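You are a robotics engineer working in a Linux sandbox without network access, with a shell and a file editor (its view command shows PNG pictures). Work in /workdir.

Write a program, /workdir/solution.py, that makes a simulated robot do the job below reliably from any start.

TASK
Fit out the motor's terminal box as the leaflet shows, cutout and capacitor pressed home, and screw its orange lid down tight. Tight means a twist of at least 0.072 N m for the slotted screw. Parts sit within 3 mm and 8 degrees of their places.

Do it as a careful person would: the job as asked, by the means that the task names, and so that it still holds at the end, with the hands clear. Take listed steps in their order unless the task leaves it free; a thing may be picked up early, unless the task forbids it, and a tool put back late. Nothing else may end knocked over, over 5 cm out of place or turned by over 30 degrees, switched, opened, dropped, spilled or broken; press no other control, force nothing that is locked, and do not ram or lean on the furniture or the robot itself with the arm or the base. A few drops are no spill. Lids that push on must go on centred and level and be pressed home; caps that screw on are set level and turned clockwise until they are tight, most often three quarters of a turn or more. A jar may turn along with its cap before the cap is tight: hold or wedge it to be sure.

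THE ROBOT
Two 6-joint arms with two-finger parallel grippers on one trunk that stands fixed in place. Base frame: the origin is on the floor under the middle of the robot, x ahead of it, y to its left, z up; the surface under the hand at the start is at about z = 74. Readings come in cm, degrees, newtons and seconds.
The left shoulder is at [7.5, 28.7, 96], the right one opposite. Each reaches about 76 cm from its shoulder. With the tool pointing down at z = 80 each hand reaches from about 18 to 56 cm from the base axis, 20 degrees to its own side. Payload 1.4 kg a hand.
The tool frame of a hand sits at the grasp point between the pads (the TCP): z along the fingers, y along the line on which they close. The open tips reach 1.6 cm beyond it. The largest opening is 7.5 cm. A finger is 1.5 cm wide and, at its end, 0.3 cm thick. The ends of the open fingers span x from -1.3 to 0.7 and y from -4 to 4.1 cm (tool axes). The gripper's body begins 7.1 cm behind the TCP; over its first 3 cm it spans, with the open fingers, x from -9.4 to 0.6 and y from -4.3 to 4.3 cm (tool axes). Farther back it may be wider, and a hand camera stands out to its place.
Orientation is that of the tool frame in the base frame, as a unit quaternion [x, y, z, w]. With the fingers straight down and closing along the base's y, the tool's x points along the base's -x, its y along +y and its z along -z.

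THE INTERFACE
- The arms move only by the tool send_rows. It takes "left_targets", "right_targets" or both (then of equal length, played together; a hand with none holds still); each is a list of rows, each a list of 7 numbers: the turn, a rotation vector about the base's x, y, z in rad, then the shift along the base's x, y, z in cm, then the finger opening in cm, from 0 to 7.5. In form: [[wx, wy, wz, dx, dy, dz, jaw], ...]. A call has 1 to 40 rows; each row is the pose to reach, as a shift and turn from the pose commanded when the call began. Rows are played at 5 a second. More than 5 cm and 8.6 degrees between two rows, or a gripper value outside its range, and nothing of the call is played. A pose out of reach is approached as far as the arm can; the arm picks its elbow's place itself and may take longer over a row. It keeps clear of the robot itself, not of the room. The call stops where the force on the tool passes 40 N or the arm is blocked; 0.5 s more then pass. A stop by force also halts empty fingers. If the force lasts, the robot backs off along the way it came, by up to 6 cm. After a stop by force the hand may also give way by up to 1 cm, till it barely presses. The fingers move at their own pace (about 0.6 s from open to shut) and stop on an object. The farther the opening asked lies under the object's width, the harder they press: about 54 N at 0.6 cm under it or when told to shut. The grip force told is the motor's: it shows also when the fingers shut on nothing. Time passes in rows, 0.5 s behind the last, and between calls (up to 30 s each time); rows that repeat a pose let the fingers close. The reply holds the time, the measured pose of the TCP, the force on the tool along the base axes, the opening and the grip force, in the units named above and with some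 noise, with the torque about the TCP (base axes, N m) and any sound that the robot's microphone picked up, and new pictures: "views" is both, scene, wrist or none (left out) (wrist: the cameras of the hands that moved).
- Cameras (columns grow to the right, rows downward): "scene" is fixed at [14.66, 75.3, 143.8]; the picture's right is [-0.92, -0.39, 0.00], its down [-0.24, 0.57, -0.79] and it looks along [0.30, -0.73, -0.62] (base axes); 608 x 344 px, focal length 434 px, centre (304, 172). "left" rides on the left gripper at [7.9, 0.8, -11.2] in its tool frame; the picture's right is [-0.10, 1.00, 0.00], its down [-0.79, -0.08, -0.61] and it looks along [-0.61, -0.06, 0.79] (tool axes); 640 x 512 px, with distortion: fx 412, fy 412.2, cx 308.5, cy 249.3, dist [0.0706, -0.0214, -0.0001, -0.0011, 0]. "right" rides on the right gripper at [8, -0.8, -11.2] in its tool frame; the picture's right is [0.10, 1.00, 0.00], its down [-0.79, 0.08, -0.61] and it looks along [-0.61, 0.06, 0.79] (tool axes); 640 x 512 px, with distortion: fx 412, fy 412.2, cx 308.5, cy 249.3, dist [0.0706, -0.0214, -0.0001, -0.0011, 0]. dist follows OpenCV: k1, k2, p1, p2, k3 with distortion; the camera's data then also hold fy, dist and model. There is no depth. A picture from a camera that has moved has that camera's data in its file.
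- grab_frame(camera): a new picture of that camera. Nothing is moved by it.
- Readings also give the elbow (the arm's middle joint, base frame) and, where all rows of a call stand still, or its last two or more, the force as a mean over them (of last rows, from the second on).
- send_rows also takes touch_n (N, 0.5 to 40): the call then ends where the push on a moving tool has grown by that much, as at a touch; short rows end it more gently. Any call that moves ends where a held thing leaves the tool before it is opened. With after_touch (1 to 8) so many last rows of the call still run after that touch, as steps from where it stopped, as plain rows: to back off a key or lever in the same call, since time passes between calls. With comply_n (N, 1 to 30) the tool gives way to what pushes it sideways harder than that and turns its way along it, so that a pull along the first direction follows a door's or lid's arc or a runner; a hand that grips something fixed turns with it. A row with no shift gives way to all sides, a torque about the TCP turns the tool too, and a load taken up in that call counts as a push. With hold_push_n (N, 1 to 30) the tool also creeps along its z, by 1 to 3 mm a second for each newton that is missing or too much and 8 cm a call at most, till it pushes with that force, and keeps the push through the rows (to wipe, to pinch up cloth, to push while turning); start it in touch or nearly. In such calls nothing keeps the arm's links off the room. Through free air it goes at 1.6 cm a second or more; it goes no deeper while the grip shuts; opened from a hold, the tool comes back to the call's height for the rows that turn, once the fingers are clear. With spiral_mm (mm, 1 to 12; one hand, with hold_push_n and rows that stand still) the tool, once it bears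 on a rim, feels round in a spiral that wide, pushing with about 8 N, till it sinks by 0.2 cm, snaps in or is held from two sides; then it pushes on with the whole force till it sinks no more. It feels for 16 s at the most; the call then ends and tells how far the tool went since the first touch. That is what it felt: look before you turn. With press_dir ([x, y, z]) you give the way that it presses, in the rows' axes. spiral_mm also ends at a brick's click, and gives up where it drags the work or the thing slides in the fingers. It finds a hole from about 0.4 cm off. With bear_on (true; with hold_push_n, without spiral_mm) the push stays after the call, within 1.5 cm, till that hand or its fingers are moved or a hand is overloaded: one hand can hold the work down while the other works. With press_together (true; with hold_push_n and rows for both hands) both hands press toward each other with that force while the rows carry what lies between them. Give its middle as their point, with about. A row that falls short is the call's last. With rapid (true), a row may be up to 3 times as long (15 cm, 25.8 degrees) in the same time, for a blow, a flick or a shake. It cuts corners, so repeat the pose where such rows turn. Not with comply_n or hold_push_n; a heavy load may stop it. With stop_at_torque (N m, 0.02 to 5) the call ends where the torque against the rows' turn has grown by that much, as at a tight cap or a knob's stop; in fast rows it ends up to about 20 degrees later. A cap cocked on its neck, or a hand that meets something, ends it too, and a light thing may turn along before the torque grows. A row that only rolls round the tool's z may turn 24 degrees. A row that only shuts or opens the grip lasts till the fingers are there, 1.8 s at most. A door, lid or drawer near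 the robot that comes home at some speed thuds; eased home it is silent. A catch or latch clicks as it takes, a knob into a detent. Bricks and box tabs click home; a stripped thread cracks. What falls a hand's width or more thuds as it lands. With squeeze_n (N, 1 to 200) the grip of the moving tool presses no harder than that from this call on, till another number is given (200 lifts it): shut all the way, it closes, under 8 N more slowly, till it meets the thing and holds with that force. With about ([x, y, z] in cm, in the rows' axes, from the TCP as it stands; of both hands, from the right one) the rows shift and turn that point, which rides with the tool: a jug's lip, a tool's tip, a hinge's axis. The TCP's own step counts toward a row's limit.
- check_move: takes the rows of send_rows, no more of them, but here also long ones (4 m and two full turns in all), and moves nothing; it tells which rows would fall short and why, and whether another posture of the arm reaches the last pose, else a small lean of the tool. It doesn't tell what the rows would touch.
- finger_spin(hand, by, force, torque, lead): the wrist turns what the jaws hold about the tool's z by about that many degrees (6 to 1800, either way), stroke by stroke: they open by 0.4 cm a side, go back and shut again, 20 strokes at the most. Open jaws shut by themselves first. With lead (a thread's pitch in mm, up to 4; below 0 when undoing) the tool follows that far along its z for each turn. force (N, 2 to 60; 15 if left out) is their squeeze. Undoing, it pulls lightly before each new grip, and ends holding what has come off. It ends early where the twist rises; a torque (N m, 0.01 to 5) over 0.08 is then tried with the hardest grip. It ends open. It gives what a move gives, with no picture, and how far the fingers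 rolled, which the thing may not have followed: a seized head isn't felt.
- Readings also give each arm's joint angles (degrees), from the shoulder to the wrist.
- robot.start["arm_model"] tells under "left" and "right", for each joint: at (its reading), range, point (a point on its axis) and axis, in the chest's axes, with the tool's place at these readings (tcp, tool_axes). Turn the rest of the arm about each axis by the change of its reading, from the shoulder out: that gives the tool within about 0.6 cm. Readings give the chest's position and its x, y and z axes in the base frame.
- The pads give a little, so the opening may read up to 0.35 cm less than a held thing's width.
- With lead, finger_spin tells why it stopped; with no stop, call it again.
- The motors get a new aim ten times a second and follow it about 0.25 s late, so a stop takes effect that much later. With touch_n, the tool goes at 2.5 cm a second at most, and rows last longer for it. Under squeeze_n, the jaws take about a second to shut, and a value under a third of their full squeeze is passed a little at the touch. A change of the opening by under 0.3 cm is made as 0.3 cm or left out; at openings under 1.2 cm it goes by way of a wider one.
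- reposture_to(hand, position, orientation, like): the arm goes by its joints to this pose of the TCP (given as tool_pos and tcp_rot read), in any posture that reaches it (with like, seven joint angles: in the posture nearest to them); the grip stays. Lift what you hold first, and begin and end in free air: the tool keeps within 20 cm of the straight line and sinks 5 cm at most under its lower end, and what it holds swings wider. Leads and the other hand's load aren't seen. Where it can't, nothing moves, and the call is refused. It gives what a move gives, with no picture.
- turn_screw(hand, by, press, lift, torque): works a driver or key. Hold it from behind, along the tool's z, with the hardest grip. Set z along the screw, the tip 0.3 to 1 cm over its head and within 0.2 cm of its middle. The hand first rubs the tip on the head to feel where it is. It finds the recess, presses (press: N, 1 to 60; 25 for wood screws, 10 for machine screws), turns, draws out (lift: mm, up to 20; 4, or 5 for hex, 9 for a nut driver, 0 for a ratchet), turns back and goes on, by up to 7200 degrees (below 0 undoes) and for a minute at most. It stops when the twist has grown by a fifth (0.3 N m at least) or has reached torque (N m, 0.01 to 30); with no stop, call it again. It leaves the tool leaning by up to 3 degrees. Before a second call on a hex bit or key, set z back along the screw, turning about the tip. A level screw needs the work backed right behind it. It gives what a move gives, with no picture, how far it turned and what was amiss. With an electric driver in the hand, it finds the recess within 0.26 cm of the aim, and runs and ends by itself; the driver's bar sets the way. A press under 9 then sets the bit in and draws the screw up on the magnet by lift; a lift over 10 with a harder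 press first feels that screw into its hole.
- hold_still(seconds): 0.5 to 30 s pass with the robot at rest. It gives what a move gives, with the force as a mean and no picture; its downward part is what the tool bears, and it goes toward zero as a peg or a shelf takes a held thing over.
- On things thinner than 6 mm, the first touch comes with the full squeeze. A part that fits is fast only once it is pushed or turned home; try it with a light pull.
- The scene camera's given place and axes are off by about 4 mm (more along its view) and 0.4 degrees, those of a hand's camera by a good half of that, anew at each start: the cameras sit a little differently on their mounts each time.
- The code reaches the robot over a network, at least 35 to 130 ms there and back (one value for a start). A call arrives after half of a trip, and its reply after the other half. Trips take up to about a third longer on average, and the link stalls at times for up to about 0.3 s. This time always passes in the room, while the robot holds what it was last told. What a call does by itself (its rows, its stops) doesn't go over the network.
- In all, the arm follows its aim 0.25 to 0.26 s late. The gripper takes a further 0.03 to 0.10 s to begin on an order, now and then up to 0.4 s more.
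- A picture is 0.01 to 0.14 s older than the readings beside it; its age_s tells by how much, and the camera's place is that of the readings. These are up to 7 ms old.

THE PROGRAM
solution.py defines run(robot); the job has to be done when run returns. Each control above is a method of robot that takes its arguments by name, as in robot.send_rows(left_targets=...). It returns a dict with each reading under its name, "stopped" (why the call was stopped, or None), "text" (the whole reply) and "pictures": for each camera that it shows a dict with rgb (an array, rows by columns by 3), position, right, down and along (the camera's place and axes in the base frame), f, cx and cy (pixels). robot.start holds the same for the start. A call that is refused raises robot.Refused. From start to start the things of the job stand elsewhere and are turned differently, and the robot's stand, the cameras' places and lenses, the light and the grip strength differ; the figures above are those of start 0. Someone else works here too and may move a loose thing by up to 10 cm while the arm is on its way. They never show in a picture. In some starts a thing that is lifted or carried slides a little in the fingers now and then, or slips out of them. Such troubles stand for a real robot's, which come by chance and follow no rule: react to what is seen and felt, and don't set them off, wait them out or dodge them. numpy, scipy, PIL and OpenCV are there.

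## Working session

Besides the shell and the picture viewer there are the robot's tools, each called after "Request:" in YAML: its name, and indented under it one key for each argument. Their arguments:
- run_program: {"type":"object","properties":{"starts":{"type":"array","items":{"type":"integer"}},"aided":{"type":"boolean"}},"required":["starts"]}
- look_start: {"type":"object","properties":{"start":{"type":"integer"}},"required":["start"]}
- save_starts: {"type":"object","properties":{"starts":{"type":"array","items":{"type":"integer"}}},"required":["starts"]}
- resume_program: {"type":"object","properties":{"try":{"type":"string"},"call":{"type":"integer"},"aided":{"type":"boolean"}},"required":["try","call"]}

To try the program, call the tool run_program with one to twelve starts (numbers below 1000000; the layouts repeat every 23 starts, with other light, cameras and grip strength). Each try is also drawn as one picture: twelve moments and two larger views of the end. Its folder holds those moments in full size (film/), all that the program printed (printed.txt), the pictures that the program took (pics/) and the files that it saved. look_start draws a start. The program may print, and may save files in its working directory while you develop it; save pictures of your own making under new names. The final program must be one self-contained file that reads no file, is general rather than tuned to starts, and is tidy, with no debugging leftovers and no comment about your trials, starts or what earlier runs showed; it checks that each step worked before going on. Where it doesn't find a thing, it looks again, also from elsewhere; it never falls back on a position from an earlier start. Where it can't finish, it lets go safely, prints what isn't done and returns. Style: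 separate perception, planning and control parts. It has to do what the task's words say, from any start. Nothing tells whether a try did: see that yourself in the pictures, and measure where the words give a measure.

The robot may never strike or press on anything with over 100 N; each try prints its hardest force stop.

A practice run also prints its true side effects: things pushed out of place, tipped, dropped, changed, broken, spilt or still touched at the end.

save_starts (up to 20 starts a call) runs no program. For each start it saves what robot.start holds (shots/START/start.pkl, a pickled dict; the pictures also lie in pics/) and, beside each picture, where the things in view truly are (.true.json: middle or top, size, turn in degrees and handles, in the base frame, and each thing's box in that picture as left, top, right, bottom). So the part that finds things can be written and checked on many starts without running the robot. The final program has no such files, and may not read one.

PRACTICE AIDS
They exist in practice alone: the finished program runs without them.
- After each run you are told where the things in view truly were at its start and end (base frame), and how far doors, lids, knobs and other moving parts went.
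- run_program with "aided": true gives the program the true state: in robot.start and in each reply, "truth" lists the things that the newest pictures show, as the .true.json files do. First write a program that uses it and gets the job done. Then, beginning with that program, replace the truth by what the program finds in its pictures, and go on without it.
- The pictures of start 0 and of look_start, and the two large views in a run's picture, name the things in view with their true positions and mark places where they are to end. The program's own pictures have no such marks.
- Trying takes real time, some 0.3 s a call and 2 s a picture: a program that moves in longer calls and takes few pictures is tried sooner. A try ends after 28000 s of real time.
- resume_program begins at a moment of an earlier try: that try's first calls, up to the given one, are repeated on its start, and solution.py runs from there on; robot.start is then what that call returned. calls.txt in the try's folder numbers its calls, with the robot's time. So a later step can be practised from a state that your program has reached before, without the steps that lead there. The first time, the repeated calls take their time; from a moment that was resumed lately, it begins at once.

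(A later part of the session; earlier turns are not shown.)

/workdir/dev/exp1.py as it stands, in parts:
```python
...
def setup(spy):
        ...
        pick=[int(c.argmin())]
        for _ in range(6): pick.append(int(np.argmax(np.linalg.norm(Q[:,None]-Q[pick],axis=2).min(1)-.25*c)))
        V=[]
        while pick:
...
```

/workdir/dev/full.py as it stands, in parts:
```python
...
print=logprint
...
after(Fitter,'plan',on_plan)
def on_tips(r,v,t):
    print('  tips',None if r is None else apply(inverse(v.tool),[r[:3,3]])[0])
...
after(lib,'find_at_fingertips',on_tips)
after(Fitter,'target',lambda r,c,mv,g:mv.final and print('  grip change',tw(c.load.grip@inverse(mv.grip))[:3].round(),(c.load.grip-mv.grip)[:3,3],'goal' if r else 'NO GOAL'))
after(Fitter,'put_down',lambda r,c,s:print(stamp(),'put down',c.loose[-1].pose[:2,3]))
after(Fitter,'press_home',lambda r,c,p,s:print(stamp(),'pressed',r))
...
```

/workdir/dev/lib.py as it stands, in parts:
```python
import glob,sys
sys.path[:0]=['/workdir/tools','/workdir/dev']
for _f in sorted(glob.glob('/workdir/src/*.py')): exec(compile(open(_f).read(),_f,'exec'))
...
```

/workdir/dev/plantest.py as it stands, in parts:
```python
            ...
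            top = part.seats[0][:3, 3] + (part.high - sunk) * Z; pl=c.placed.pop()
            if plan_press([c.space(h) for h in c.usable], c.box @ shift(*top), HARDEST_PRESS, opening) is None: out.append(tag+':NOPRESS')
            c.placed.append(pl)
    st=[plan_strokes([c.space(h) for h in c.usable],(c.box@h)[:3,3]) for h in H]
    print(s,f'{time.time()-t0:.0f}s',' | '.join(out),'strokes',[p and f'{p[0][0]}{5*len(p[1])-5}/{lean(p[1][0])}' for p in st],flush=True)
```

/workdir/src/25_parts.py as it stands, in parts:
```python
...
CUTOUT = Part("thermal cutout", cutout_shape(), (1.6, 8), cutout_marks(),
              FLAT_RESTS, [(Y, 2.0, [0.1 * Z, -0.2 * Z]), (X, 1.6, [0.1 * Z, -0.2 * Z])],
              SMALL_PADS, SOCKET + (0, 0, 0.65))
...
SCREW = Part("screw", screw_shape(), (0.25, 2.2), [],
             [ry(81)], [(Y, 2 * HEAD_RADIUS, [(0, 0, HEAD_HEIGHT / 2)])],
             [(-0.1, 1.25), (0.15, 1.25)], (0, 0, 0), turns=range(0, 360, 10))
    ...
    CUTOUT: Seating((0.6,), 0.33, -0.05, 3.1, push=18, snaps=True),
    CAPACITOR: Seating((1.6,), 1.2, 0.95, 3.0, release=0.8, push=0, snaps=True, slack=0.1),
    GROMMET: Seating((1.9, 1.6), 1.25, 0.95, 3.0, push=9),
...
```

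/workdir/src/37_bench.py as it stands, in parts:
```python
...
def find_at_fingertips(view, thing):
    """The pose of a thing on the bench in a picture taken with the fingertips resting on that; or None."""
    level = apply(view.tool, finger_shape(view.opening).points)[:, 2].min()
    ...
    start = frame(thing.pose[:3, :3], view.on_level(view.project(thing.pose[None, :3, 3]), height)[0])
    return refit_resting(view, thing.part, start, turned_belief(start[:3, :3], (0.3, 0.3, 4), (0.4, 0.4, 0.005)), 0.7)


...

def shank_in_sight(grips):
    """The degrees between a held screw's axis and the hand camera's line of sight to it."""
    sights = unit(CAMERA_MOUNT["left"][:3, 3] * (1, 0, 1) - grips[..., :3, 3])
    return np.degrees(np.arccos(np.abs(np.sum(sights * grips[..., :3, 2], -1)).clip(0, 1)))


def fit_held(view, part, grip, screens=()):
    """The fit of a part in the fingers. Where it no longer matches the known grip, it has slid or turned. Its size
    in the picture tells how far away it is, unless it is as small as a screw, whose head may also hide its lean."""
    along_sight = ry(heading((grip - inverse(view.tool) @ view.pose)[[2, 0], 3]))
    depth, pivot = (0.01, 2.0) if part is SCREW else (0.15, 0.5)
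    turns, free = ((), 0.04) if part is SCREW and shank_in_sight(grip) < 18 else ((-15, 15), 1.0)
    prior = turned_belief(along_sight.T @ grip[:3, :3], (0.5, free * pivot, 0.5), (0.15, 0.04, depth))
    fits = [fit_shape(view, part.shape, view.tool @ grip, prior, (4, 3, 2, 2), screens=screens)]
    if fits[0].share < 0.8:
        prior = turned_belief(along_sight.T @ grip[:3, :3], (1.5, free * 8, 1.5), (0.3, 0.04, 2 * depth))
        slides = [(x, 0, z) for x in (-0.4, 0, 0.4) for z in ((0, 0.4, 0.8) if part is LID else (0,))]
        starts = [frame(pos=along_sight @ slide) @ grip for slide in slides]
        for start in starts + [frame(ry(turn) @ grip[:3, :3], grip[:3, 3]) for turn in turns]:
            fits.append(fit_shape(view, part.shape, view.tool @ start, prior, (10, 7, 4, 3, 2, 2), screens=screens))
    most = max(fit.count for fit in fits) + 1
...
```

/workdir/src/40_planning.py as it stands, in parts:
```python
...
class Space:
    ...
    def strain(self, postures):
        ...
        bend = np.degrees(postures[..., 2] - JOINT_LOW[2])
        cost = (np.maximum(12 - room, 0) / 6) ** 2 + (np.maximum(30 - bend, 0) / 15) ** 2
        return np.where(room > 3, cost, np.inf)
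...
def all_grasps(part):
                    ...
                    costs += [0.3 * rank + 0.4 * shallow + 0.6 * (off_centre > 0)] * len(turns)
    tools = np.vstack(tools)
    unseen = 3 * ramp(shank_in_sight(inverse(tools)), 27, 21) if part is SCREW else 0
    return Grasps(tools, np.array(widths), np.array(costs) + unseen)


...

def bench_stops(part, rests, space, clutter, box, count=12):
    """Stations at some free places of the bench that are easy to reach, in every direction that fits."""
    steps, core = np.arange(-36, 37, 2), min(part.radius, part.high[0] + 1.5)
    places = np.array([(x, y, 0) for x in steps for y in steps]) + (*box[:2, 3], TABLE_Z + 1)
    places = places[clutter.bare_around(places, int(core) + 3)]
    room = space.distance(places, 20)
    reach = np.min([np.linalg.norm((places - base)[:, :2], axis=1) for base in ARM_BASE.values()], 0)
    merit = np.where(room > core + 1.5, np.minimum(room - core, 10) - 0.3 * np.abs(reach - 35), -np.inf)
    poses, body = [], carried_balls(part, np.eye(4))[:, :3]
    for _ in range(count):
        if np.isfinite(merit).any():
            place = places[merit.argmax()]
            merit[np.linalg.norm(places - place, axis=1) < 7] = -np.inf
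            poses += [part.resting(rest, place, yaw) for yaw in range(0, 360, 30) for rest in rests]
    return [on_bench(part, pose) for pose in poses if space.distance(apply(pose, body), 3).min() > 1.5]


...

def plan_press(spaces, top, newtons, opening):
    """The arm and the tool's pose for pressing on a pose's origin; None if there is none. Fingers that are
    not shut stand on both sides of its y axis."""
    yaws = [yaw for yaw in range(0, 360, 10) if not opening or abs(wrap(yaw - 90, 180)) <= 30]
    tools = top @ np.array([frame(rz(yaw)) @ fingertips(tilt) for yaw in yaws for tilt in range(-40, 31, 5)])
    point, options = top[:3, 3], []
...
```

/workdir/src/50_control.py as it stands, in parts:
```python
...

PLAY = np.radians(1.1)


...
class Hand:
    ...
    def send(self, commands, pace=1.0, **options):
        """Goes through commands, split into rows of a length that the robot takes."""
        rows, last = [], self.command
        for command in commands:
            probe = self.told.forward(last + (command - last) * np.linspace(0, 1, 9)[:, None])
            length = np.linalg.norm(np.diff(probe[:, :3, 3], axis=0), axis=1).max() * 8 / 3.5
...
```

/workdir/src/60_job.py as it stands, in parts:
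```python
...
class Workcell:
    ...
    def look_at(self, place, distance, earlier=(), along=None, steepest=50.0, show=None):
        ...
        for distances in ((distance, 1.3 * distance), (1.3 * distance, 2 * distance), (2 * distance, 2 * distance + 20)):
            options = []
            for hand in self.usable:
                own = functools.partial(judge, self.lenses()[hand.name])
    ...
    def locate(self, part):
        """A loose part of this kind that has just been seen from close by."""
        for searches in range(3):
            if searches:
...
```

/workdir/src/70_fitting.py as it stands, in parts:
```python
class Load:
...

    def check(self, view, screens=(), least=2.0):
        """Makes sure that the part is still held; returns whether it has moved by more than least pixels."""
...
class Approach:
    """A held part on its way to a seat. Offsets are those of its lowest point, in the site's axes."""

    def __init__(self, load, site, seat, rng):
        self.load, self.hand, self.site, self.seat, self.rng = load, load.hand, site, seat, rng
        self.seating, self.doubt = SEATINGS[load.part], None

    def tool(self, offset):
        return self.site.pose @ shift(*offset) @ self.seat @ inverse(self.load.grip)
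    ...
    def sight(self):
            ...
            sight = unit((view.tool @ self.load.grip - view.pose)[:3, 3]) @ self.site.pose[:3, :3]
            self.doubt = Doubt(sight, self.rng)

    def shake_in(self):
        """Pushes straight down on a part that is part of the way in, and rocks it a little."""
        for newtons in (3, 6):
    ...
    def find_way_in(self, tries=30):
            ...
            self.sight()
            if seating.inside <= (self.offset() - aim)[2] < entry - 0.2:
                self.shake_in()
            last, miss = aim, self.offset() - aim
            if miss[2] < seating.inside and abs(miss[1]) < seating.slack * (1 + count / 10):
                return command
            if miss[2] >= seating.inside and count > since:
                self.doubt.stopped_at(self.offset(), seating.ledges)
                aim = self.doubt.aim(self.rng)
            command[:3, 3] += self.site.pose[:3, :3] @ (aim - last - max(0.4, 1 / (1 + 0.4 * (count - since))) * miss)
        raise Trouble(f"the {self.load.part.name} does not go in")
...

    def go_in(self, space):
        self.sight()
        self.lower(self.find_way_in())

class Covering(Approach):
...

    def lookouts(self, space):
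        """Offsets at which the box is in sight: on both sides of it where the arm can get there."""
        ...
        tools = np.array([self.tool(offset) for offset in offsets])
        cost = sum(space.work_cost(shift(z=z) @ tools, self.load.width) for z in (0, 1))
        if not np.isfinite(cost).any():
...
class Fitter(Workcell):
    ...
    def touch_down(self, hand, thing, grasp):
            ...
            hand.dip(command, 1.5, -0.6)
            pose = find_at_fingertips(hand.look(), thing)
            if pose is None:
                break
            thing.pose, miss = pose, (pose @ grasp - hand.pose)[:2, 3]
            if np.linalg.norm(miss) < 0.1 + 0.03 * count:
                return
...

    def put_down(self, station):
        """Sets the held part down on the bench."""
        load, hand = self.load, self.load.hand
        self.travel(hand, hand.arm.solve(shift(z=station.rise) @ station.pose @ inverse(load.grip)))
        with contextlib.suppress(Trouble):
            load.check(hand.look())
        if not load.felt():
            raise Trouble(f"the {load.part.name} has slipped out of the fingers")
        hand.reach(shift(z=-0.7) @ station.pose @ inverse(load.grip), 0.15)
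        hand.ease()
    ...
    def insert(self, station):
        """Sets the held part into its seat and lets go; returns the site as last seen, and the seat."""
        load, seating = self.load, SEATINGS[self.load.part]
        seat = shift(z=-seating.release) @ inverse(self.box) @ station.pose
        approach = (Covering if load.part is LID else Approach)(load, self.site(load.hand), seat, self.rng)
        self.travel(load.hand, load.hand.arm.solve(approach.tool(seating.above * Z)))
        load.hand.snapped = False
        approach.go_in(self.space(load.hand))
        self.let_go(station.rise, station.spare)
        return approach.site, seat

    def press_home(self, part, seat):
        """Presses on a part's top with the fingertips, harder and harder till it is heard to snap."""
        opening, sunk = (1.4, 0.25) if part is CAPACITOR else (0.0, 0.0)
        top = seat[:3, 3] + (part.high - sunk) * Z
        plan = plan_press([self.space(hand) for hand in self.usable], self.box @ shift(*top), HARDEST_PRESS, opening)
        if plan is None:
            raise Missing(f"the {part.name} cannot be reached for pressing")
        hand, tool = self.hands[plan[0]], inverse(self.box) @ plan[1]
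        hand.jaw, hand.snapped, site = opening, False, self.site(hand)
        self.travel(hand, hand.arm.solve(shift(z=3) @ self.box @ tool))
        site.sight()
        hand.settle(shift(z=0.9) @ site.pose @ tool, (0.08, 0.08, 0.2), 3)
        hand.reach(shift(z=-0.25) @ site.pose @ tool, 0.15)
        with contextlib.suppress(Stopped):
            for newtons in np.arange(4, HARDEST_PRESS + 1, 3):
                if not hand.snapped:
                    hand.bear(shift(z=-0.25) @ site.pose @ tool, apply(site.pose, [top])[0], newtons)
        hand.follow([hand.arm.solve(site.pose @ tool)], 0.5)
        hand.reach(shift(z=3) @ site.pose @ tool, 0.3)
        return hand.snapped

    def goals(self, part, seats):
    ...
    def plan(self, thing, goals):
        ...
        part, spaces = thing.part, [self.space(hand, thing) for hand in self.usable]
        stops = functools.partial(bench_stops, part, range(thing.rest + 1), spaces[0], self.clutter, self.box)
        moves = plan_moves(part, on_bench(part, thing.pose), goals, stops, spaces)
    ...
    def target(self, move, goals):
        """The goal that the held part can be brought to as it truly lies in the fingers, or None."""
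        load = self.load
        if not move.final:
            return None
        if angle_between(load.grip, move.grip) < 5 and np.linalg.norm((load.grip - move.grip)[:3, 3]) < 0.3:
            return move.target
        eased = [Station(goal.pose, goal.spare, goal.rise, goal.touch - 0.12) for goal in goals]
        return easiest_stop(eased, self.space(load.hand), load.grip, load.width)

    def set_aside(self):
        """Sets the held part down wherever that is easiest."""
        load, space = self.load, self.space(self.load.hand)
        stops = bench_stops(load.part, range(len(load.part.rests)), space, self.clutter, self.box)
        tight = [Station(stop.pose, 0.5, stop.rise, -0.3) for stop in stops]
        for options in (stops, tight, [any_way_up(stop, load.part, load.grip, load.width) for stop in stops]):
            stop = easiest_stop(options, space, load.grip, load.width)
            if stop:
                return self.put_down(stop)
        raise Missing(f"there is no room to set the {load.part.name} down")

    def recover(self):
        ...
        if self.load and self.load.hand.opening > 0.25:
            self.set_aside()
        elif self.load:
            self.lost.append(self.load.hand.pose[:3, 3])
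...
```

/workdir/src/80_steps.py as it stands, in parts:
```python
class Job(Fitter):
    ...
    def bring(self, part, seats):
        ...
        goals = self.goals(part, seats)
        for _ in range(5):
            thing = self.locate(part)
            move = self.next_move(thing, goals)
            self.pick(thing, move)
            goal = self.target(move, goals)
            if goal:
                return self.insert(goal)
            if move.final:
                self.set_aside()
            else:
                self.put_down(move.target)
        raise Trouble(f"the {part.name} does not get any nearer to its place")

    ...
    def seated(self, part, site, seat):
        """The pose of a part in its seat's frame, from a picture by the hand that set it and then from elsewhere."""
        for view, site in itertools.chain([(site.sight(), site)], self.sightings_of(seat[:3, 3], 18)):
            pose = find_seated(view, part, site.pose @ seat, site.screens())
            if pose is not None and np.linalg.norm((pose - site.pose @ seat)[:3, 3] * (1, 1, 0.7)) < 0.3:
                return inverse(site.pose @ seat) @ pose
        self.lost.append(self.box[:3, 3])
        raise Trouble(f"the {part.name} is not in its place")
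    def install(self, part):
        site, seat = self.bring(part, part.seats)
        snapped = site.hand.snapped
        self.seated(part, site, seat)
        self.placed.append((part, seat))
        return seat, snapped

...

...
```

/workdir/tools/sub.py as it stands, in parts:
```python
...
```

View /workdir/tmp/a.png

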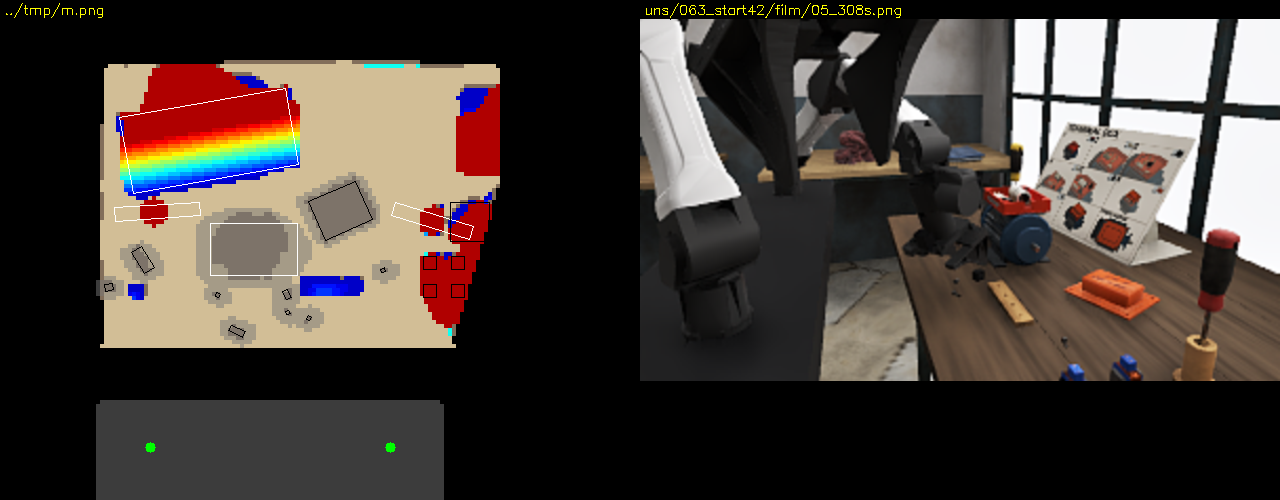

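```bash
cd /workdir/dev; python - <<'EOF'
import sys; sys.path.insert(0,'/workdir/tools')
from sub import sub
sub('/workdir/src/40_planning.py',
('''def bench_stops(part, rests, space, clutter, box, count=12):
    """Stations at some free places of the bench that are easy to reach, in every direction that fits."""
    steps, core = np.arange(-36, 37, 2), min(part.radius, part.high[0] + 1.5)
    places = np.array([(x, y, 0) for x in steps for y in steps]) + (*box[:2, 3], TABLE_Z + 1)
    places = places[clutter.bare_around(places, int(core) + 3)]
    room = space.distance(places, 20)
    reach = np.min([np.linalg.norm((places - base)[:, :2], axis=1) for base in ARM_BASE.values()], 0)
    merit = np.where(room > core + 1.5, np.minimum(room - core, 10) - 0.3 * np.abs(reach - 35), -np.inf)
    poses, body = [], carried_balls(part, np.eye(4))[:, :3]
    for _ in range(count):
        if np.isfinite(merit).any():
            place = places[merit.argmax()]
            merit[np.linalg.norm(places - place, axis=1) < 7] = -np.inf
            poses += [part.resting(rest, place, yaw) for yaw in range(0, 360, 30) for rest in rests]
    return [on_bench(part, pose) for pose in poses if space.distance(apply(pose, body), 3).min() > 1.5]
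''','''def bench_stops(part, rests, space, clutter, box, count=4):
    """Stations at free places of the bench, in every direction that fits: some that are easy to reach for each
    arm, and some for both."""
    steps, core = np.arange(-38, 39), min(part.radius, part.high[0] + 1.0)
    places = np.array([(x, y, 0) for x in steps for y in steps]) + (*box[:2, 3], TABLE_Z + 0.5)
    places = places[clutter.bare_around(places, max(int(core), 4))]
    room = space.distance(places, 20) - core
    left, right = (np.abs(np.linalg.norm((places - base)[:, :2], axis=1) - 36) for base in ARM_BASE.values())
    merit = np.where(room > 1.0, 3 * np.sqrt(room.clip(0, 10)), -np.inf)
    poses, body = [], carried_balls(part, np.eye(4))[:, :3]
    for effort in [np.maximum(left, right), left, right] * count:
        if np.isfinite(merit).any():
            place = places[np.argmax(merit - 0.3 * effort)]
            merit[np.linalg.norm(places - place, axis=1) < 6] = -np.inf
            poses += [part.resting(rest, place, yaw) for yaw in range(0, 360, 30) for rest in rests]
    return [on_bench(part, pose) for pose in poses if space.distance(apply(pose, body), 3).min() > 1.3]
'''))
sub('/workdir/src/25_parts.py',
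('''              FLAT_RESTS, [(Y, 2.0, [0.1 * Z, -0.2 * Z]), (X, 1.6, [0.1 * Z, -0.2 * Z])],''',
 '''              FLAT_RESTS + [ry(37)], [(Y, 2.0, [0.1 * Z, -0.2 * Z]), (X, 1.6, [0.1 * Z, -0.2 * Z])],'''),
('''             [ry(81)], [(Y, 2 * HEAD_RADIUS, [(0, 0, HEAD_HEIGHT / 2)])],''',
 '''             [ry(79.5)], [(Y, 2 * HEAD_RADIUS, [HEAD_HEIGHT / 2 * Z]), (ry(10.5) @ Z, 1.8, [-0.56 * Z])],'''))
EOF
cat > t8.py <<'EOF'
from plantest import *
def chain(c,th,goals):
    part, spaces = th.part, [c.space(hand, th) for hand in c.usable]
    stops = functools.partial(bench_stops, part, range(min(th.rest + 1,4)), spaces[0], c.clutter, c.box)
    t0=time.time(); mv=plan_moves(part, on_bench(part, th.pose), goals, stops, spaces); P=th.pose
    if mv is None: return print('none')
    s=[]
    for m in mv:
        s.append(f"{m.hand[0]} {lean(P@m.tool)}>{lean(m.target.pose@m.tool)} at {m.target.pose[:2,3].round()} up {m.target.pose[2,:3].round()}"); P=m.target.pose
    print(f'{mv[0].cost:.1f} {time.time()-t0:.0f}s',' | '.join(s)); return mv
if __name__=='__main__':
    print(SCREW.rests[0][:3,:3]@SCREW.holds[1][0], SCREW.rests[0][:3,3], CUTOUT.rests[4][2,3])
    c=load('/workdir/runs/063_start28/s1.ck',None); c.loose=[t for t in c.loose if t.part is not CUTOUT]; c.clutter.rebuild()
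    for pos,yaw in (((37.5,-44.8),-120),((33.3,-18.5),10),((49,-12),-67)):
        chain(c,Thing(CUTOUT,3,CUTOUT.resting(3,pos,yaw)),c.goals(CUTOUT,CUTOUT.seats))
    c=load('/workdir/runs/063_start42/s4.ck',None); c.clutter.rebuild()
    th=[t for t in c.loose if t.part is LID][0]
    st=bench_stops(LID,[0],c.space(c.usable[0],th),c.clutter,c.box); print(np.unique([s.pose[:2,3].round() for s in st],axis=0).tolist())
    chain(c,th,c.goals(LID,LID.seats)); print(describe(th,c.plan(th,c.goals(LID,LID.seats))),c.plan(th,c.goals(LID,LID.seats)).target.pose[:2,3])
    th.pose=LID.resting(0,(61.6,-26.8),30); chain(c,th,c.goals(LID,LID.seats))
EOF
python t8.py
```

```text
[ 1.  0. -0.] [ 0.   0.  74.5] 75.06449404010584
32.9 25s r 0>0 at [ 38. -44.] up [ 0.  0. -1.] | r 40>-50 at [ 33. -24.] up [0. 1. 0.] | r 40>-50 at [ 45. -28.] up [0. 0. 1.]
32.9 25s r 0>0 at [ 38. -44.] up [ 0.  0. -1.] | r 40>-50 at [ 33. -24.] up [0. 1. 0.] | r 40>-50 at [ 45. -28.] up [0. 0. 1.]
33.3 21s r 10>10 at [ 33. -18.] up [ 0.  0. -1.] | r 40>-50 at [ 33. -24.] up [0. 1. 0.] | r 40>-50 at [ 45. -28.] up [0. 0. 1.]
[[37.0, -30.0], [37.0, -24.0], [37.0, 5.0], [37.0, 23.0], [43.0, 23.0], [49.0, 23.0], [53.0, 28.0], [59.0, -16.0], [63.0, -25.0], [65.0, -19.0], [65.0, -13.0], [70.0, -23.0]]
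none
r*18 c8 ASKEW tilt-15 yaw11 o7.5 z1.00 [37.45  5.04]
16.1 0s r -35>-35 at [37.  5.] up [0. 0. 1.] | l 45>45 at [55.  5.] up [0. 0. 1.]
```

```bash
cd /workdir/dev; cp t8.py chain.py; cat > t8.py <<'EOF'
from chain import *
c=load('/workdir/runs/063_start28/s1.ck',None); c.loose=[t for t in c.loose if t.part is not CUTOUT]; c.clutter.rebuild()
G=c.goals(CUTOUT,CUTOUT.seats)
mv=chain(c,Thing(CUTOUT,3,CUTOUT.resting(3,(49,-12),-67)),G)
P=mv[0].target.pose
sp=c.space(c.hands['right']); g=all_grasps(CUTOUT); k=[i for i in range(len(g.cost)) if np.allclose(g.tool[i],mv[1].tool)][0]
print(mv[1].width,inverse(mv[1].tool)[:3,3])
one=Grasps(g.tool[k:k+1],g.width[k:k+1],g.cost[k:k+1])
for d in (np.eye(4),shift(.3,0,0),shift(-.3,0,0),frame(rz(1)),frame(rz(-1)),frame(rz(3))):
    print(on_bench(CUTOUT,P@d).costs(sp,one,True),end=' ')
T=P@mv[1].tool; q=sp.arm.solve(T); b=hand_balls('right',mv[1].width+1.2); gp=sp.gaps(q[None],b)[0]; print(np.degrees(q),np.sort(gp)[:3],b[gp.argmin()])
chain(c,Thing(CUTOUT,3,P),G)
EOF
python t8.py
```

```text
33.3 18s r 10>10 at [ 33. -18.] up [ 0.  0. -1.] | r 40>-50 at [ 33. -24.] up [0. 1. 0.] | r 40>-50 at [ 45. -28.] up [0. 0. 1.]
1.6 [-0.03 -0.    1.45]
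[1.59] [1.59] [1.59] [1.59] [1.59] [1.59] [ 43.75  58.56  90.29  61.28 -27.67  38.67] [0.27 0.27 0.32] [-0.51 -1.54  1.37  0.14]
27.7 3s r 40>-50 at [ 33. -24.] up [0. 1. 0.] | r 40>-50 at [ 45. -28.] up [0. 0. 1.]
```

```bash
cd /workdir/dev; cat > t8.py <<'EOF'
from chain import *
c=load('/workdir/runs/063_start28/s1.ck',None); c.loose=[t for t in c.loose if t.part is not CUTOUT]; c.clutter.rebuild()
G=c.goals(CUTOUT,CUTOUT.seats)
for n,a,t in records('063_start28','find_again'):
    if 130<n<165:
        th=a[1]; print(n,th.rest,th.pose[:3,3],heading(th.pose[:3,0])); mv=chain(c,th,G); print('   stop yaw',heading(mv[0].target.pose[:3,0]))
sp=c.space(c.hands['right']); g=all_grasps(CUTOUT)
for yaw in range(0,180,15):
    P=CUTOUT.resting(3,(37.5,-44.6),yaw); cost=on_bench(CUTOUT,P).costs(sp,g,True); L=np.array([lean(T) for T in P@g.tool[np.isfinite(cost)]]); w=g.width[np.isfinite(cost)]
    print(yaw,[(x,L[w==x].min(),L[w==x].max()) for x in np.unique(w).tolist()])
EOF
python t8.py 2>&1 | sed 's/np.int64//g'
```

```text
138 3 [ 37.5  -44.82  74.65] 148.8665129409884
32.9 18s r 0>0 at [ 33. -18.] up [ 0.  0. -1.] | r 40>-50 at [ 33. -24.] up [0. 1. 0.] | r 40>-50 at [ 45. -28.] up [0. 0. 1.]
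   stop yaw 180.0
157 3 [ 33.32 -18.55  74.65] -0.43157855239383747
32.9 17s r 0>0 at [ 38. -44.] up [ 0.  0. -1.] | r 40>-50 at [ 33. -24.] up [0. 1. 0.] | r 40>-50 at [ 45. -28.] up [0. 0. 1.]
   stop yaw -30.00000000000003
0 [(1.6, (-35), (25)), (2.0, (-45), (25))]
15 [(1.6, (-35), (20)), (2.0, (-45), (0))]
30 [(1.6, (-35), (20)), (2.0, (-45), (40))]
45 [(1.6, (-35), (20)), (2.0, (-45), (40))]
60 [(1.6, (-35), (20)), (2.0, (-45), (40))]
75 [(1.6, (-45), (20)), (2.0, (-35), (35))]
90 [(1.6, (-45), (25)), (2.0, (-35), (20))]
105 [(1.6, (-45), (0)), (2.0, (-35), (20))]
120 [(1.6, (-45), (40)), (2.0, (-35), (20))]
135 [(1.6, (-45), (40)), (2.0, (-35), (20))]
150 [(1.6, (-45), (40)), (2.0, (-35), (20))]
165 [(1.6, (-35), (35)), (2.0, (-45), (20))]
```

```bash
cd /workdir/dev; python - <<'EOF'
import sys; sys.path.insert(0,'/workdir/tools')
from sub import sub
S='/workdir/src/'
sub(S+'10_geometry.py',("JOINT_LOW = np.radians([-145.0, -80.0, 20.0,","JOINT_LOW = np.radians([-145.0, -80.0, 24.0,"))
sub(S+'40_planning.py',
("np.maximum(30 - bend, 0) / 15","np.maximum(26 - bend, 0) / 15"),
("cost = (np.maximum(12 - room, 0) / 6) ** 2 +","cost = (np.maximum(11 - room, 0) / 6) ** 2 +"),
('''    tools = np.vstack(tools)
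    unseen = 3 * ramp(shank_in_sight(inverse(tools)), 27, 21) if part is SCREW else 0
    return Grasps(tools, np.array(widths), np.array(costs) + unseen)
''','''    return Grasps(np.vstack(tools), np.array(widths), np.array(costs))
'''),
('''    poses, body = [], carried_balls(part, np.eye(4))[:, :3]
''','''    ways = [(rest, twin) for rest in rests for twin in ((0, 180) if abs(part.rests[rest][2, 2]) < 0.1 else (0,))]
    poses, body = [], carried_balls(part, np.eye(4))[:, :3]
'''),
("poses += [part.resting(rest, place, yaw) for yaw in range(0, 360, 30) for rest in rests]",
 "poses += [part.resting(rest, place, yaw) @ frame(rz(twin)) for yaw in range(0, 360, 30) for rest, twin in ways]"),
('''def plan_press(spaces, top, newtons, opening):
    """The arm and the tool's pose for pressing on a pose's origin; None if there is none. Fingers that are
    not shut stand on both sides of its y axis."""
    yaws = [yaw for yaw in range(0, 360, 10) if not opening or abs(wrap(yaw - 90, 180)) <= 30]
''','''def plan_press(spaces, top, newtons, opening, yaws):
    """The arm and the tool's pose for pressing on a pose's origin; None if there is none. At a yaw of zero the
    fingers close along the pose's y."""
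'''),
('''    options = []
    for space, width in itertools.product''','''    options, stops = [], [stop for stop in stops if np.linalg.norm((stop.pose - thing.pose)[:2, 3]) > 5]
    for space, width in itertools.product'''))
sub(S+'37_bench.py',
('''def shank_in_sight(grips):
    """The degrees between a held screw's axis and the hand camera's line of sight to it."""
    sights = unit(CAMERA_MOUNT["left"][:3, 3] * (1, 0, 1) - grips[..., :3, 3])
    return np.degrees(np.arccos(np.abs(np.sum(sights * grips[..., :3, 2], -1)).clip(0, 1)))


''',''),
('''    in the picture tells how far away it is, unless it is as small as a screw, whose head may also hide its lean."""''',
 '''    in the picture tells how far away it is. A screw is too small for its distance or its lean to be measured."""'''),
('''    depth, pivot = (0.01, 2.0) if part is SCREW else (0.15, 0.5)
    turns, free = ((), 0.04) if part is SCREW and shank_in_sight(grip) < 18 else ((-15, 15), 1.0)
    prior = turned_belief(along_sight.T @ grip[:3, :3], (0.5, free * pivot, 0.5), (0.15, 0.04, depth))
''','''    depth, pivot = (0.01, 0.03) if part is SCREW else (0.15, 0.5)
    prior = turned_belief(along_sight.T @ grip[:3, :3], (0.5, pivot, 0.5), (0.15, 0.04, depth))
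'''),
('''(1.5, free * 8, 1.5), (0.3, 0.04, 2 * depth))
        slides = [(x, 0, z) for x in (-0.4, 0, 0.4) for z in ((0, 0.4, 0.8) if part is LID else (0,))]
        starts = [frame(pos=along_sight @ slide) @ grip for slide in slides]
        for start in starts + [frame(ry(turn) @ grip[:3, :3], grip[:3, 3]) for turn in turns]:
''','''(1.5, 16 * pivot, 1.5), (0.3, 0.04, 2 * depth))
        slides = [along_sight @ (x, 0, z) for x in (-0.4, 0, 0.4) for z in ((0, 0.4, 0.8) if part is LID else (0,))]
        slides += [-drop * view.tool[2, :3] * (1, 0, 1) for drop in (0.5, 1.0, 1.5, 2.0) if drop < part.radius / 2]
        turned = [frame(ry(turn)) @ shift(z=-1) @ grip for turn in ((-30, -15, 15, 30) if part is LID else (-15, 15))]
        for start in [shift(*slide) @ grip for slide in slides] + [shift(z=1) @ t for t in turned if part is not SCREW]:
'''),
('''    """The pose of a thing on the bench in a picture taken with the fingertips resting on that; or None."""''',
 '''    """The pose of a thing on the bench in a picture taken with the fingertips resting on that. Where it doesn't
    stand out, it is taken to be on the line of sight to where it was last seen."""'''),
('''    return refit_resting(view, thing.part, start, turned_belief(start[:3, :3], (0.3, 0.3, 4), (0.4, 0.4, 0.005)), 0.7)
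''','''    seen = refit_resting(view, thing.part, start, turned_belief(start[:3, :3], (0.3, 0.3, 4), (0.4, 0.4, 0.005)), 0.7)
    return start if seen is None else seen
'''))
sub(S+'25_parts.py',
("Seating((1.6,), 1.2, 0.95, 3.0, release=0.8","Seating((1.6,), 1.2, 0.75, 3.0, release=0.8"))
sub(S+'50_control.py',
("PLAY = np.radians(1.1)\n","PLAY, STRAIGHTEST_ELBOW = np.radians([1.1, 28.0])\n"),
('''        """Goes through commands, split into rows of a length that the robot takes."""
        rows, last = [], self.command
        for command in commands:
''','''        """Goes through commands, split into rows of a length that the robot takes. The elbow is kept bent, as a
        stretched arm neither keeps its course nor reads forces well."""
        rows, last = [], self.command
        for command in commands:
            command = command + max(STRAIGHTEST_ELBOW - command[2], 0) * np.array([0, -0.5, 1, -0.5, 0, 0])
'''))
sub(S+'60_job.py',("for searches in range(3):","for searches in range(4):"))
sub(S+'70_fitting.py',
('''    def check(self, view, screens=(), least=2.0):''','''    def like(self, grip):
        return angle_between(self.grip, grip) < 5 and np.linalg.norm((self.grip - grip)[:3, 3]) < 0.3

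    def check(self, view, screens=(), least=2.0):'''),
('''    """A held part on its way to a seat. Offsets are those of its lowest point, in the site's axes."""

    def __init__(self, load, site, seat, rng):
        self.load, self.hand, self.site, self.seat, self.rng = load, load.hand, site, seat, rng
        self.seating, self.doubt = SEATINGS[load.part], None
''','''    """A held part on its way to a seat. Offsets are those of its lowest point, in the site's axes."""

    def __init__(self, load, site, station, space, rng):
        self.load, self.hand, self.site, self.station, self.space, self.rng = load, load.hand, site, station, space, rng
        self.seating, self.doubt, self.first_grip = SEATINGS[load.part], None, load.grip
        self.seat = shift(z=-self.seating.release) @ inverse(site.pose) @ station.pose
'''),
('''            self.doubt = Doubt(sight, self.rng)
''','''            self.doubt = Doubt(sight, self.rng)
            if not (self.load.like(self.first_grip) or self.load.easiest([self.station], self.space, 0.3)):
                raise Trouble(f"the {self.load.part.name} has slid too far in the fingers")
'''),
('''    def check(self, view, screens=(), least=2.0):''','''    def easiest(self, stations, space, nearer=0.0):
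        """The station at which the part is best let go as it is held now, with the fingers allowed nearer to things."""
        eased = [Station(station.pose, station.spare, station.rise, station.touch - nearer) for station in stations]
        return easiest_stop(eased, space, self.grip, self.width)

    def check(self, view, screens=(), least=2.0):'''),
('''            if seating.inside <= (self.offset() - aim)[2] < entry - 0.2:
                self.shake_in()
            last, miss = aim, self.offset() - aim
            if miss[2] < seating.inside and abs(miss[1]) < seating.slack * (1 + count / 10):
                return command
            if miss[2] >= seating.inside and count > since:
                self.doubt.stopped_at(self.offset(), seating.ledges)
                aim = self.doubt.aim(self.rng)
''','''            if seating.inside <= (self.offset() - aim)[2] < entry - 0.2 and np.linalg.norm(self.offset()[:2]) < 0.5:
                self.shake_in()
            last, miss = aim, self.offset() - aim
            aside = np.linalg.norm(miss[:2])
            if miss[2] < seating.inside and aside < 0.5 and abs(miss[1]) < seating.slack * (1 + count / 10):
                return command
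            if miss[2] >= seating.inside and count > since:
                self.doubt.stopped_at(self.offset(), seating.ledges)
                aim, miss = self.doubt.aim(self.rng), miss * min(1.0, 0.5 / aside)
'''),
('''    def go_in(self, space):
        self.sight()''','''    def go_in(self):
        self.sight()'''),
("    def lookouts(self, space):","    def lookouts(self):"),
("cost = sum(space.work_cost(shift(z=z) @ tools, self.load.width)","cost = sum(self.space.work_cost(shift(z=z) @ tools, self.load.width)"),
('''    def go_in(self, space):
        self.load.check(self.hand.look())
        self.aim_from(self.lookouts(space))''','''    def go_in(self):
        self.load.check(self.hand.look())
        self.aim_from(self.lookouts())'''),
('''            pose = find_at_fingertips(hand.look(), thing)
            if pose is None:
                break
            thing.pose, miss = pose, (pose @ grasp - hand.pose)[:2, 3]
''','''            thing.pose = pose = find_at_fingertips(hand.look(), thing)
            miss = (pose @ grasp - hand.pose)[:2, 3]
'''),
('''    def put_down(self, station):
        """Sets the held part down on the bench."""
        load, hand = self.load, self.load.hand
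        self.travel(hand, hand.arm.solve(shift(z=station.rise) @ station.pose @ inverse(load.grip)))
        with contextlib.suppress(Trouble):
            load.check(hand.look())
        if not load.felt():
            raise Trouble(f"the {load.part.name} has slipped out of the fingers")
''','''    def free_stop(self):
        """The station on the bench at which the held part is set down most easily."""
        load, space = self.load, self.space(self.load.hand)
        stops = bench_stops(load.part, range(min(len(load.part.rests), len(FLAT_RESTS))), space, self.clutter, self.box)
        tight = [Station(stop.pose, 0.5, stop.rise, -0.3) for stop in stops]
        for options in (stops, tight, [any_way_up(stop, load.part, load.grip, load.width) for stop in stops]):
            stop = load.easiest(options, space)
            if stop:
                return stop
        raise Missing(f"there is no room to set the {load.part.name} down")

    def put_down(self, station=None):
        """Sets the held part down on the bench: at this station if the part lies well in the fingers for that."""
        load, hand = self.load, self.load.hand
        for _ in range(3):
            station, grip = station or self.free_stop(), load.grip
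            self.travel(hand, hand.arm.solve(shift(z=station.rise) @ station.pose @ inverse(grip)))
            with contextlib.suppress(Trouble):
                load.check(hand.look())
            if not load.felt():
                raise Trouble(f"the {load.part.name} has slipped out of the fingers")
            if load.like(grip) or load.easiest([station], self.space(hand), 0.4):
                break
            station = None
        else:
            raise Trouble(f"the {load.part.name} keeps sliding in the fingers")
'''),
('''        load, seating = self.load, SEATINGS[self.load.part]
        seat = shift(z=-seating.release) @ inverse(self.box) @ station.pose
        approach = (Covering if load.part is LID else Approach)(load, self.site(load.hand), seat, self.rng)
        self.travel(load.hand, load.hand.arm.solve(approach.tool(seating.above * Z)))
        load.hand.snapped = False
        approach.go_in(self.space(load.hand))
        self.let_go(station.rise, station.spare)
        return approach.site, seat

    def press_home(self, part, seat):
        """Presses on a part's top with the fingertips, harder and harder till it is heard to snap."""
        opening, sunk = (1.4, 0.25) if part is CAPACITOR else (0.0, 0.0)
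        top = seat[:3, 3] + (part.high - sunk) * Z
        plan = plan_press([self.space(hand) for hand in self.usable], self.box @ shift(*top), HARDEST_PRESS, opening)
        if plan is None:
            raise Missing(f"the {part.name} cannot be reached for pressing")
        hand, tool = self.hands[plan[0]], inverse(self.box) @ plan[1]
        hand.jaw, hand.snapped, site = opening, False, self.site(hand)
        self.travel(hand, hand.arm.solve(shift(z=3) @ self.box @ tool))
        site.sight()
        hand.settle(shift(z=0.9) @ site.pose @ tool, (0.08, 0.08, 0.2), 3)
        hand.reach(shift(z=-0.25) @ site.pose @ tool, 0.15)
        with contextlib.suppress(Stopped):
            for newtons in np.arange(4, HARDEST_PRESS + 1, 3):
                if not hand.snapped:
                    hand.bear(shift(z=-0.25) @ site.pose @ tool, apply(site.pose, [top])[0], newtons)
        hand.follow([hand.arm.solve(site.pose @ tool)], 0.5)
        hand.reach(shift(z=3) @ site.pose @ tool, 0.3)
        return hand.snapped
''','''        hand, kind = self.load.hand, Covering if self.load.part is LID else Approach
        approach = kind(self.load, self.site(hand), station, self.space(hand), self.rng)
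        self.travel(hand, hand.arm.solve(approach.tool(approach.seating.above * Z)))
        hand.snapped = False
        approach.go_in()
        self.let_go(station.rise, station.spare)
        return approach.site, approach.seat

    def poise(self, place, newtons, opening, yaws):
        """Brings the fingertips over a place in the box's frame. Returns the hand, the tool's pose with them at
        the place, and where that is."""
        plan = plan_press([self.space(hand) for hand in self.usable], self.box @ shift(*place), newtons, opening, yaws)
        if plan is None:
            raise Missing("the fingertips cannot get to it")
        hand, tool = self.hands[plan[0]], inverse(self.box) @ plan[1]
        hand.jaw, site = opening, self.site(hand)
        self.travel(hand, hand.arm.solve(shift(z=3) @ self.box @ tool))
        site.sight()
        hand.settle(shift(z=0.9) @ site.pose @ tool, (0.08, 0.08, 0.2), 3)
        return hand, site.pose @ tool, apply(site.pose, [place])[0]

    def centre_capacitor(self, seat):
        """Slides the capacitor along its clips by shutting the fingers lightly on its two ends."""
        hand, tool, _ = self.poise(seat[:3, 3] + 0.7 * Z, 0, FULL_OPENING, (0, 180))
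        hand.settle(tool, (0.15, 0.06, 0.15), 3)
        hand.set_jaw(2 * CAPACITOR.high[1] - 0.2, 5)
        hand.set_jaw(FULL_OPENING)
        hand.reach(shift(z=3) @ tool, 0.3)

    def press_home(self, part, seat):
        """Presses on a part's top with the fingertips, harder and harder till it is heard to snap."""
        opening, sunk = (1.4, 0.25) if part is CAPACITOR else (0.0, 0.0)
        yaws = [yaw for yaw in range(0, 360, 10) if not opening or abs(wrap(yaw - 90, 180)) <= 30]
        hand, tool, top = self.poise(seat[:3, 3] + (part.high - sunk) * Z, HARDEST_PRESS, opening, yaws)
        hand.snapped = False
        hand.reach(shift(z=-0.25) @ tool, 0.15)
        with contextlib.suppress(Stopped):
            for newtons in np.arange(4, HARDEST_PRESS + 1, 3):
                if not hand.snapped:
                    hand.bear(shift(z=-0.25) @ tool, top, newtons)
        hand.follow([hand.arm.solve(tool)], 0.5)
        hand.reach(shift(z=3) @ tool, 0.3)
        return hand.snapped
'''),
("bench_stops, part, range(thing.rest + 1), spaces[0]","bench_stops, part, range(thing.rest % len(FLAT_RESTS) + 1), spaces[0]"),
('''        """The goal that the held part can be brought to as it truly lies in the fingers, or None."""
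        load = self.load
        if not move.final:
            return None
        if angle_between(load.grip, move.grip) < 5 and np.linalg.norm((load.grip - move.grip)[:3, 3]) < 0.3:
            return move.target
        eased = [Station(goal.pose, goal.spare, goal.rise, goal.touch - 0.12) for goal in goals]
        return easiest_stop(eased, self.space(load.hand), load.grip, load.width)

    def set_aside(self):
        """Sets the held part down wherever that is easiest."""
        load, space = self.load, self.space(self.load.hand)
        stops = bench_stops(load.part, range(len(load.part.rests)), space, self.clutter, self.box)
        tight = [Station(stop.pose, 0.5, stop.rise, -0.3) for stop in stops]
        for options in (stops, tight, [any_way_up(stop, load.part, load.grip, load.width) for stop in stops]):
            stop = easiest_stop(options, space, load.grip, load.width)
            if stop:
                return self.put_down(stop)
        raise Missing(f"there is no room to set the {load.part.name} down")
''','''        """The station that a move can end at, given how the part truly lies in the fingers; or None."""
        if self.load.like(move.grip):
            return move.target
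        stations, nearer = (goals, 0.12) if move.final else ([move.target], 0.4)
        return self.load.easiest(stations, self.space(self.load.hand), nearer)
'''),
("            self.set_aside()\n        elif","            self.put_down()\n        elif"))
sub(S+'80_steps.py',
('''        for _ in range(5):
            thing = self.locate(part)''','''        for _ in range(6):
            thing = self.locate(part)'''),
('''            goal = self.target(move, goals)
            if goal:
                return self.insert(goal)
            if move.final:
                self.set_aside()
            else:
                self.put_down(move.target)
''','''            station = self.target(move, goals)
            if station and move.final:
                return self.insert(station)
            self.put_down(station)
'''),
('''        """The pose of a part in its seat's frame, from a picture by the hand that set it and then from elsewhere."""
        for view, site in itertools.chain([(site.sight(), site)], self.sightings_of(seat[:3, 3], 18)):
            pose = find_seated(view, part, site.pose @ seat, site.screens())
            if pose is not None and np.linalg.norm((pose - site.pose @ seat)[:3, 3] * (1, 1, 0.7)) < 0.3:
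                return inverse(site.pose @ seat) @ pose
''','''        """How far a part is from its seat, in a picture by the hand that set it or else from elsewhere. Pictures
        that show it near its seat have to outnumber those that show it well away."""
        votes, tolerance = 0, {CAPACITOR: (0.3, 0.8, 0.45), SCREW: (0.45, 0.45, 0.6)}.get(part, (0.3, 0.3, 0.45))
        for view, site in itertools.chain([(site.sight(), site)], self.sightings_of(seat[:3, 3], 18, 4)):
            pose = find_seated(view, part, site.pose @ seat, site.screens())
            if pose is not None:
                offset = (inverse(site.pose) @ pose - seat)[:3, 3]
                miss = np.linalg.norm(offset / tolerance)
                votes += int(miss < 1) - int(miss > 1.5)
                if votes > 0:
                    return offset
'''),
('''        snapped = site.hand.snapped
        self.seated(part, site, seat)
        self.placed.append((part, seat))
        return seat, snapped

    def fit(self, part):
        seat, snapped = self.persist(functools.partial(self.install, part))

        def press():
''','''        snapped, offset = site.hand.snapped, self.seated(part, site, seat)
        self.placed.append((part, seat))
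        return seat, offset, snapped

    def fit(self, part):
        seat, offset, snapped = self.persist(functools.partial(self.install, part))
        off_centre = itertools.chain([abs(offset[1]) > 0.15], itertools.repeat(True))

        def press():
            if part is CAPACITOR and next(off_centre):
                self.centre_capacitor(seat)
'''))
sub('/workdir/dev/plantest.py',("HARDEST_PRESS, opening) is None: out.append(tag+':NOPRESS')","HARDEST_PRESS, opening,[y for y in range(0,360,10) if not opening or abs(wrap(y-90,180))<=30]) is None: out.append(tag+':NOPRESS')"),
("            c.placed.append(pl)\n","            c.placed.append(pl)\n            if part is CAPACITOR and plan_press([c.space(h) for h in c.usable], c.box @ shift(*part.seats[0][:3,3]+.7*Z),0,7.5,(0,180)) is None: out.append('NOCENTRE')\n"))
sub('/workdir/dev/full.py',("mv.final and print('  grip change',","print('  grip change',"),("after(Fitter,'put_down',lambda r,c,s:","after(Fitter,'centre_capacitor',lambda r,c,s:print(stamp(),'centred'))\nafter(Fitter,'put_down',lambda r,c,s=None:"),
("def on_tips(r,v,t):","def on_tips(r,v,t):"))
EOF
cat > t8.py <<'EOF'
from tracer import *
for run,calls in (('063_start35',{256,261}),('063_start42',{231,228,229,230})):
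  for n,a,t in records(run,'fit_held',calls):
    v,part,grip,scr=a; t0=time.time(); f=fit_held(*a); print(n,f.share,f.count,tw(inverse(v.tool)@f.pose@inverse(grip)),time.time()-t0)
EOF
python t8.py; (python plantest.py "range(0,12)" > ../tmp/p1.txt 2>&1 & python plantest.py "range(12,23)" > ../tmp/p2.txt 2>&1; wait); cat ../tmp/p1.txt ../tmp/p2.txt | cut -c1-330
```

```text
256 0.9668508287292817 175 [ 1.01 -0.04 -0.62  0.94 -0.01  1.1 ] 0.5762424468994141
261 0.9558011049723757 173 [ 1.08  0.06 -0.62  0.94  0.    1.1 ] 0.5771164894104004
231 0.4295774647887324 61 [ 0.12  0.1  -1.19  0.07  0.01 -0.  ] 0.5475389957427979
0 60s cut:l*5 c21 | scr:l-36 c9 | scr:l36 c12 | scr:r*-1 c15 | scr:l*-1 c15 strokes ['r140/-45', 'l175/-40', 'r45/-50', 'l45/-19']
1 23s scr:r-36 c9 | scr:r-41 c9 | scr:r-21 c10 | scr:r-36 c11 strokes ['r175/-45', 'l155/-45', 'r50/-45', 'l40/-45']
2 42s blo:l*12 c3 ASKEW tilt-11 yaw2 o2.8 z0.97 | scr:l*1 c14 | scr:l*14 c14 | scr:l*26 c3 ASKEW tilt-1 yaw-16 o2.1 z1.25 | scr:l*1 c14 strokes ['l140/-40', 'l145/-45', 'l130/0', 'l130/0']
3 24s cap:l*-45 c8 ASKEW tilt-2 yaw-24 o4.7 z0.85 | scr:l-21 c10 | scr:l-41 c10 | scr:l-26 c11 | scr:l36 c12 strokes ['l135/-45', 'l165/-45', 'l75/-19', 'l75/-14']
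4 25s cut:l*-27 c2 ASKEW tilt-11 yaw6 o2.8 z0.75 | scr:l-36 c9 | scr:r-36 c9 | scr:r-31 c9 | scr:r*1 c15 strokes ['r165/-40', 'l165/-45', 'r50/-50', 'l40/-45']
5 30s scr:r*1 c13 | scr:r36 c12 | scr:r*29 c15 | scr:r*-14 c15 strokes ['r180/-45', 'r95/-45', 'r105/-4', 'r70/-19']
6 36s scr:l*4 c13 | scr:r*-14 c14 | scr:r*31 c13 ASKEW tilt20 yaw33 o3.5 z1.50 | scr:r-36 c12 strokes ['r170/-45', 'l155/-45', 'r45/-45', 'l40/-45']
7 35s scr:r*14 c14 | scr:l*-1 c14 | scr:l-26 c11 | scr:l*1 c15 strokes ['l135/-45', 'l165/-45', 'l80/-14', 'l90/-14']
8 29s gro:NONE[60.  2.] | lid:r*27 c5 ASKEW tilt11 yaw-9 o7.5 z1.00 | scr:r-31 c9 | scr:r-16 c11 | scr:r-36 c11 | scr:r*-4 c15 strokes ['r150/-45', 'l175/-40', 'r45/-50', 'l40/-45']
9 25s scr:r-36 c9 | scr:l-36 c9 | scr:r-36 c9 | scr:r*-30 c23 strokes ['r175/-45', 'l150/-45', 'r50/-45', 'l40/-45']
10 29s scr:r-31 c9 | scr:l-36 c9 | scr:r*10 c15 | scr:r*-1 c15 strokes ['r160/-45', 'l165/-45', 'r50/-50', 'l40/-45']
11 37s scr:r-16 c10 | scr:r*-6 c14 | scr:r*35 c7 ASKEW tilt-1 yaw-25 o3.0 z1.43 | scr:NONE[ 18. -36.] strokes ['r175/-45', 'r100/-45', 'r115/0', 'r115/-10']
12 27s blo:l*-20 c8 ASKEW tilt1 yaw-31 o4.2 z1.05 | scr:r*-1 c14 | scr:r-36 c9 | scr:l*1 c13 | scr:r*-30 c21 strokes ['r160/-45', 'l160/-45', 'r55/-54', 'l40/-45']
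13 32s blo:l*-20 c5 ASKEW tilt4 yaw27 o5.0 z1.06 | scr:l-36 c9 | scr:r-26 c10 | scr:r*-30 c19 | scr:r*1 c15 strokes ['r160/-45', 'l170/-40', 'r55/-54', 'l40/-45']
14 73s scr:r*14 c13 | scr:r*10 c15 | scr:r-26 c10 | scr:r-41 c9 strokes ['r180/-45', 'r105/-45', 'r115/0', 'r125/-4']
15 57s scr:r-21 c10 | scr:l*29 c15 | scr:r-36 c9 | scr:l*1 c15 strokes ['r160/-40', 'l165/-40', 'r40/-45', 'l40/-45']
16 41s scr:r*1 c13 | scr:r*-17 c3 ASKEW tilt7 yaw4 o2.1 z1.25 | scr:r-36 c9 | scr:r*1 c13 strokes ['r175/-40', 'r105/-45', 'r120/0', 'r135/0']
17 53s lid:r*20 c6 ASKEW tilt-14 yaw11 o7.5 z1.00 | scr:l*9 c13 | scr:r-36 c9 | scr:r36 c12 | scr:r*1 c15 strokes ['r165/-40', 'l160/-45', 'r45/-45', 'l40/-45']
18 37s blo:l*-3 c4 ASKEW tilt3 yaw30 o5.0 z1.05 | scr:l-26 c10 | scr:l-21 c10 | scr:l*4 c13 | scr:r*14 c13 strokes ['l145/-45', 'l160/-45', 'l125/-4', 'l125/-4']
19 19s lid:r*17 c8 ASKEW tilt-14 yaw8 o6.9 z1.26 | scr:r-36 c9 | scr:r*1 c13 | scr:r36 c12 | scr:r*-34 c20 strokes ['r130/-45', 'l155/-45', 'r45/-59', 'l45/-54']
20 38s gro:r*30 c4 ASKEW tilt5 yaw16 o3.3 z1.05 | scr:l-36 c9 | scr:l*1 c13 | scr:r-16 c12 | scr:r*-1 c15 strokes ['r155/-45', 'l170/-40', 'r50/-50', 'l40/-45']
21 38s gro:r*-51 c8 ASKEW tilt36 yaw6 o3.2 z1.42 | scr:l*-1 c13 | scr:l*-16 c3 ASKEW tilt-8 yaw10 o2.1 z1.26 | scr:r36 c12 | scr:r*5 c20 strokes ['r155/-45', 'l175/-40', 'r50/-50', 'l40/-45']
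22 35s scr:r*15 c5 ASKEW tilt-1 yaw-28 o3.0 z1.12 | scr:r*14 c13 | scr:r*1 c13 | scr:r-41 c10 strokes ['r185/-40', 'r115/-45', 'r120/0', 'r125/-4']
```

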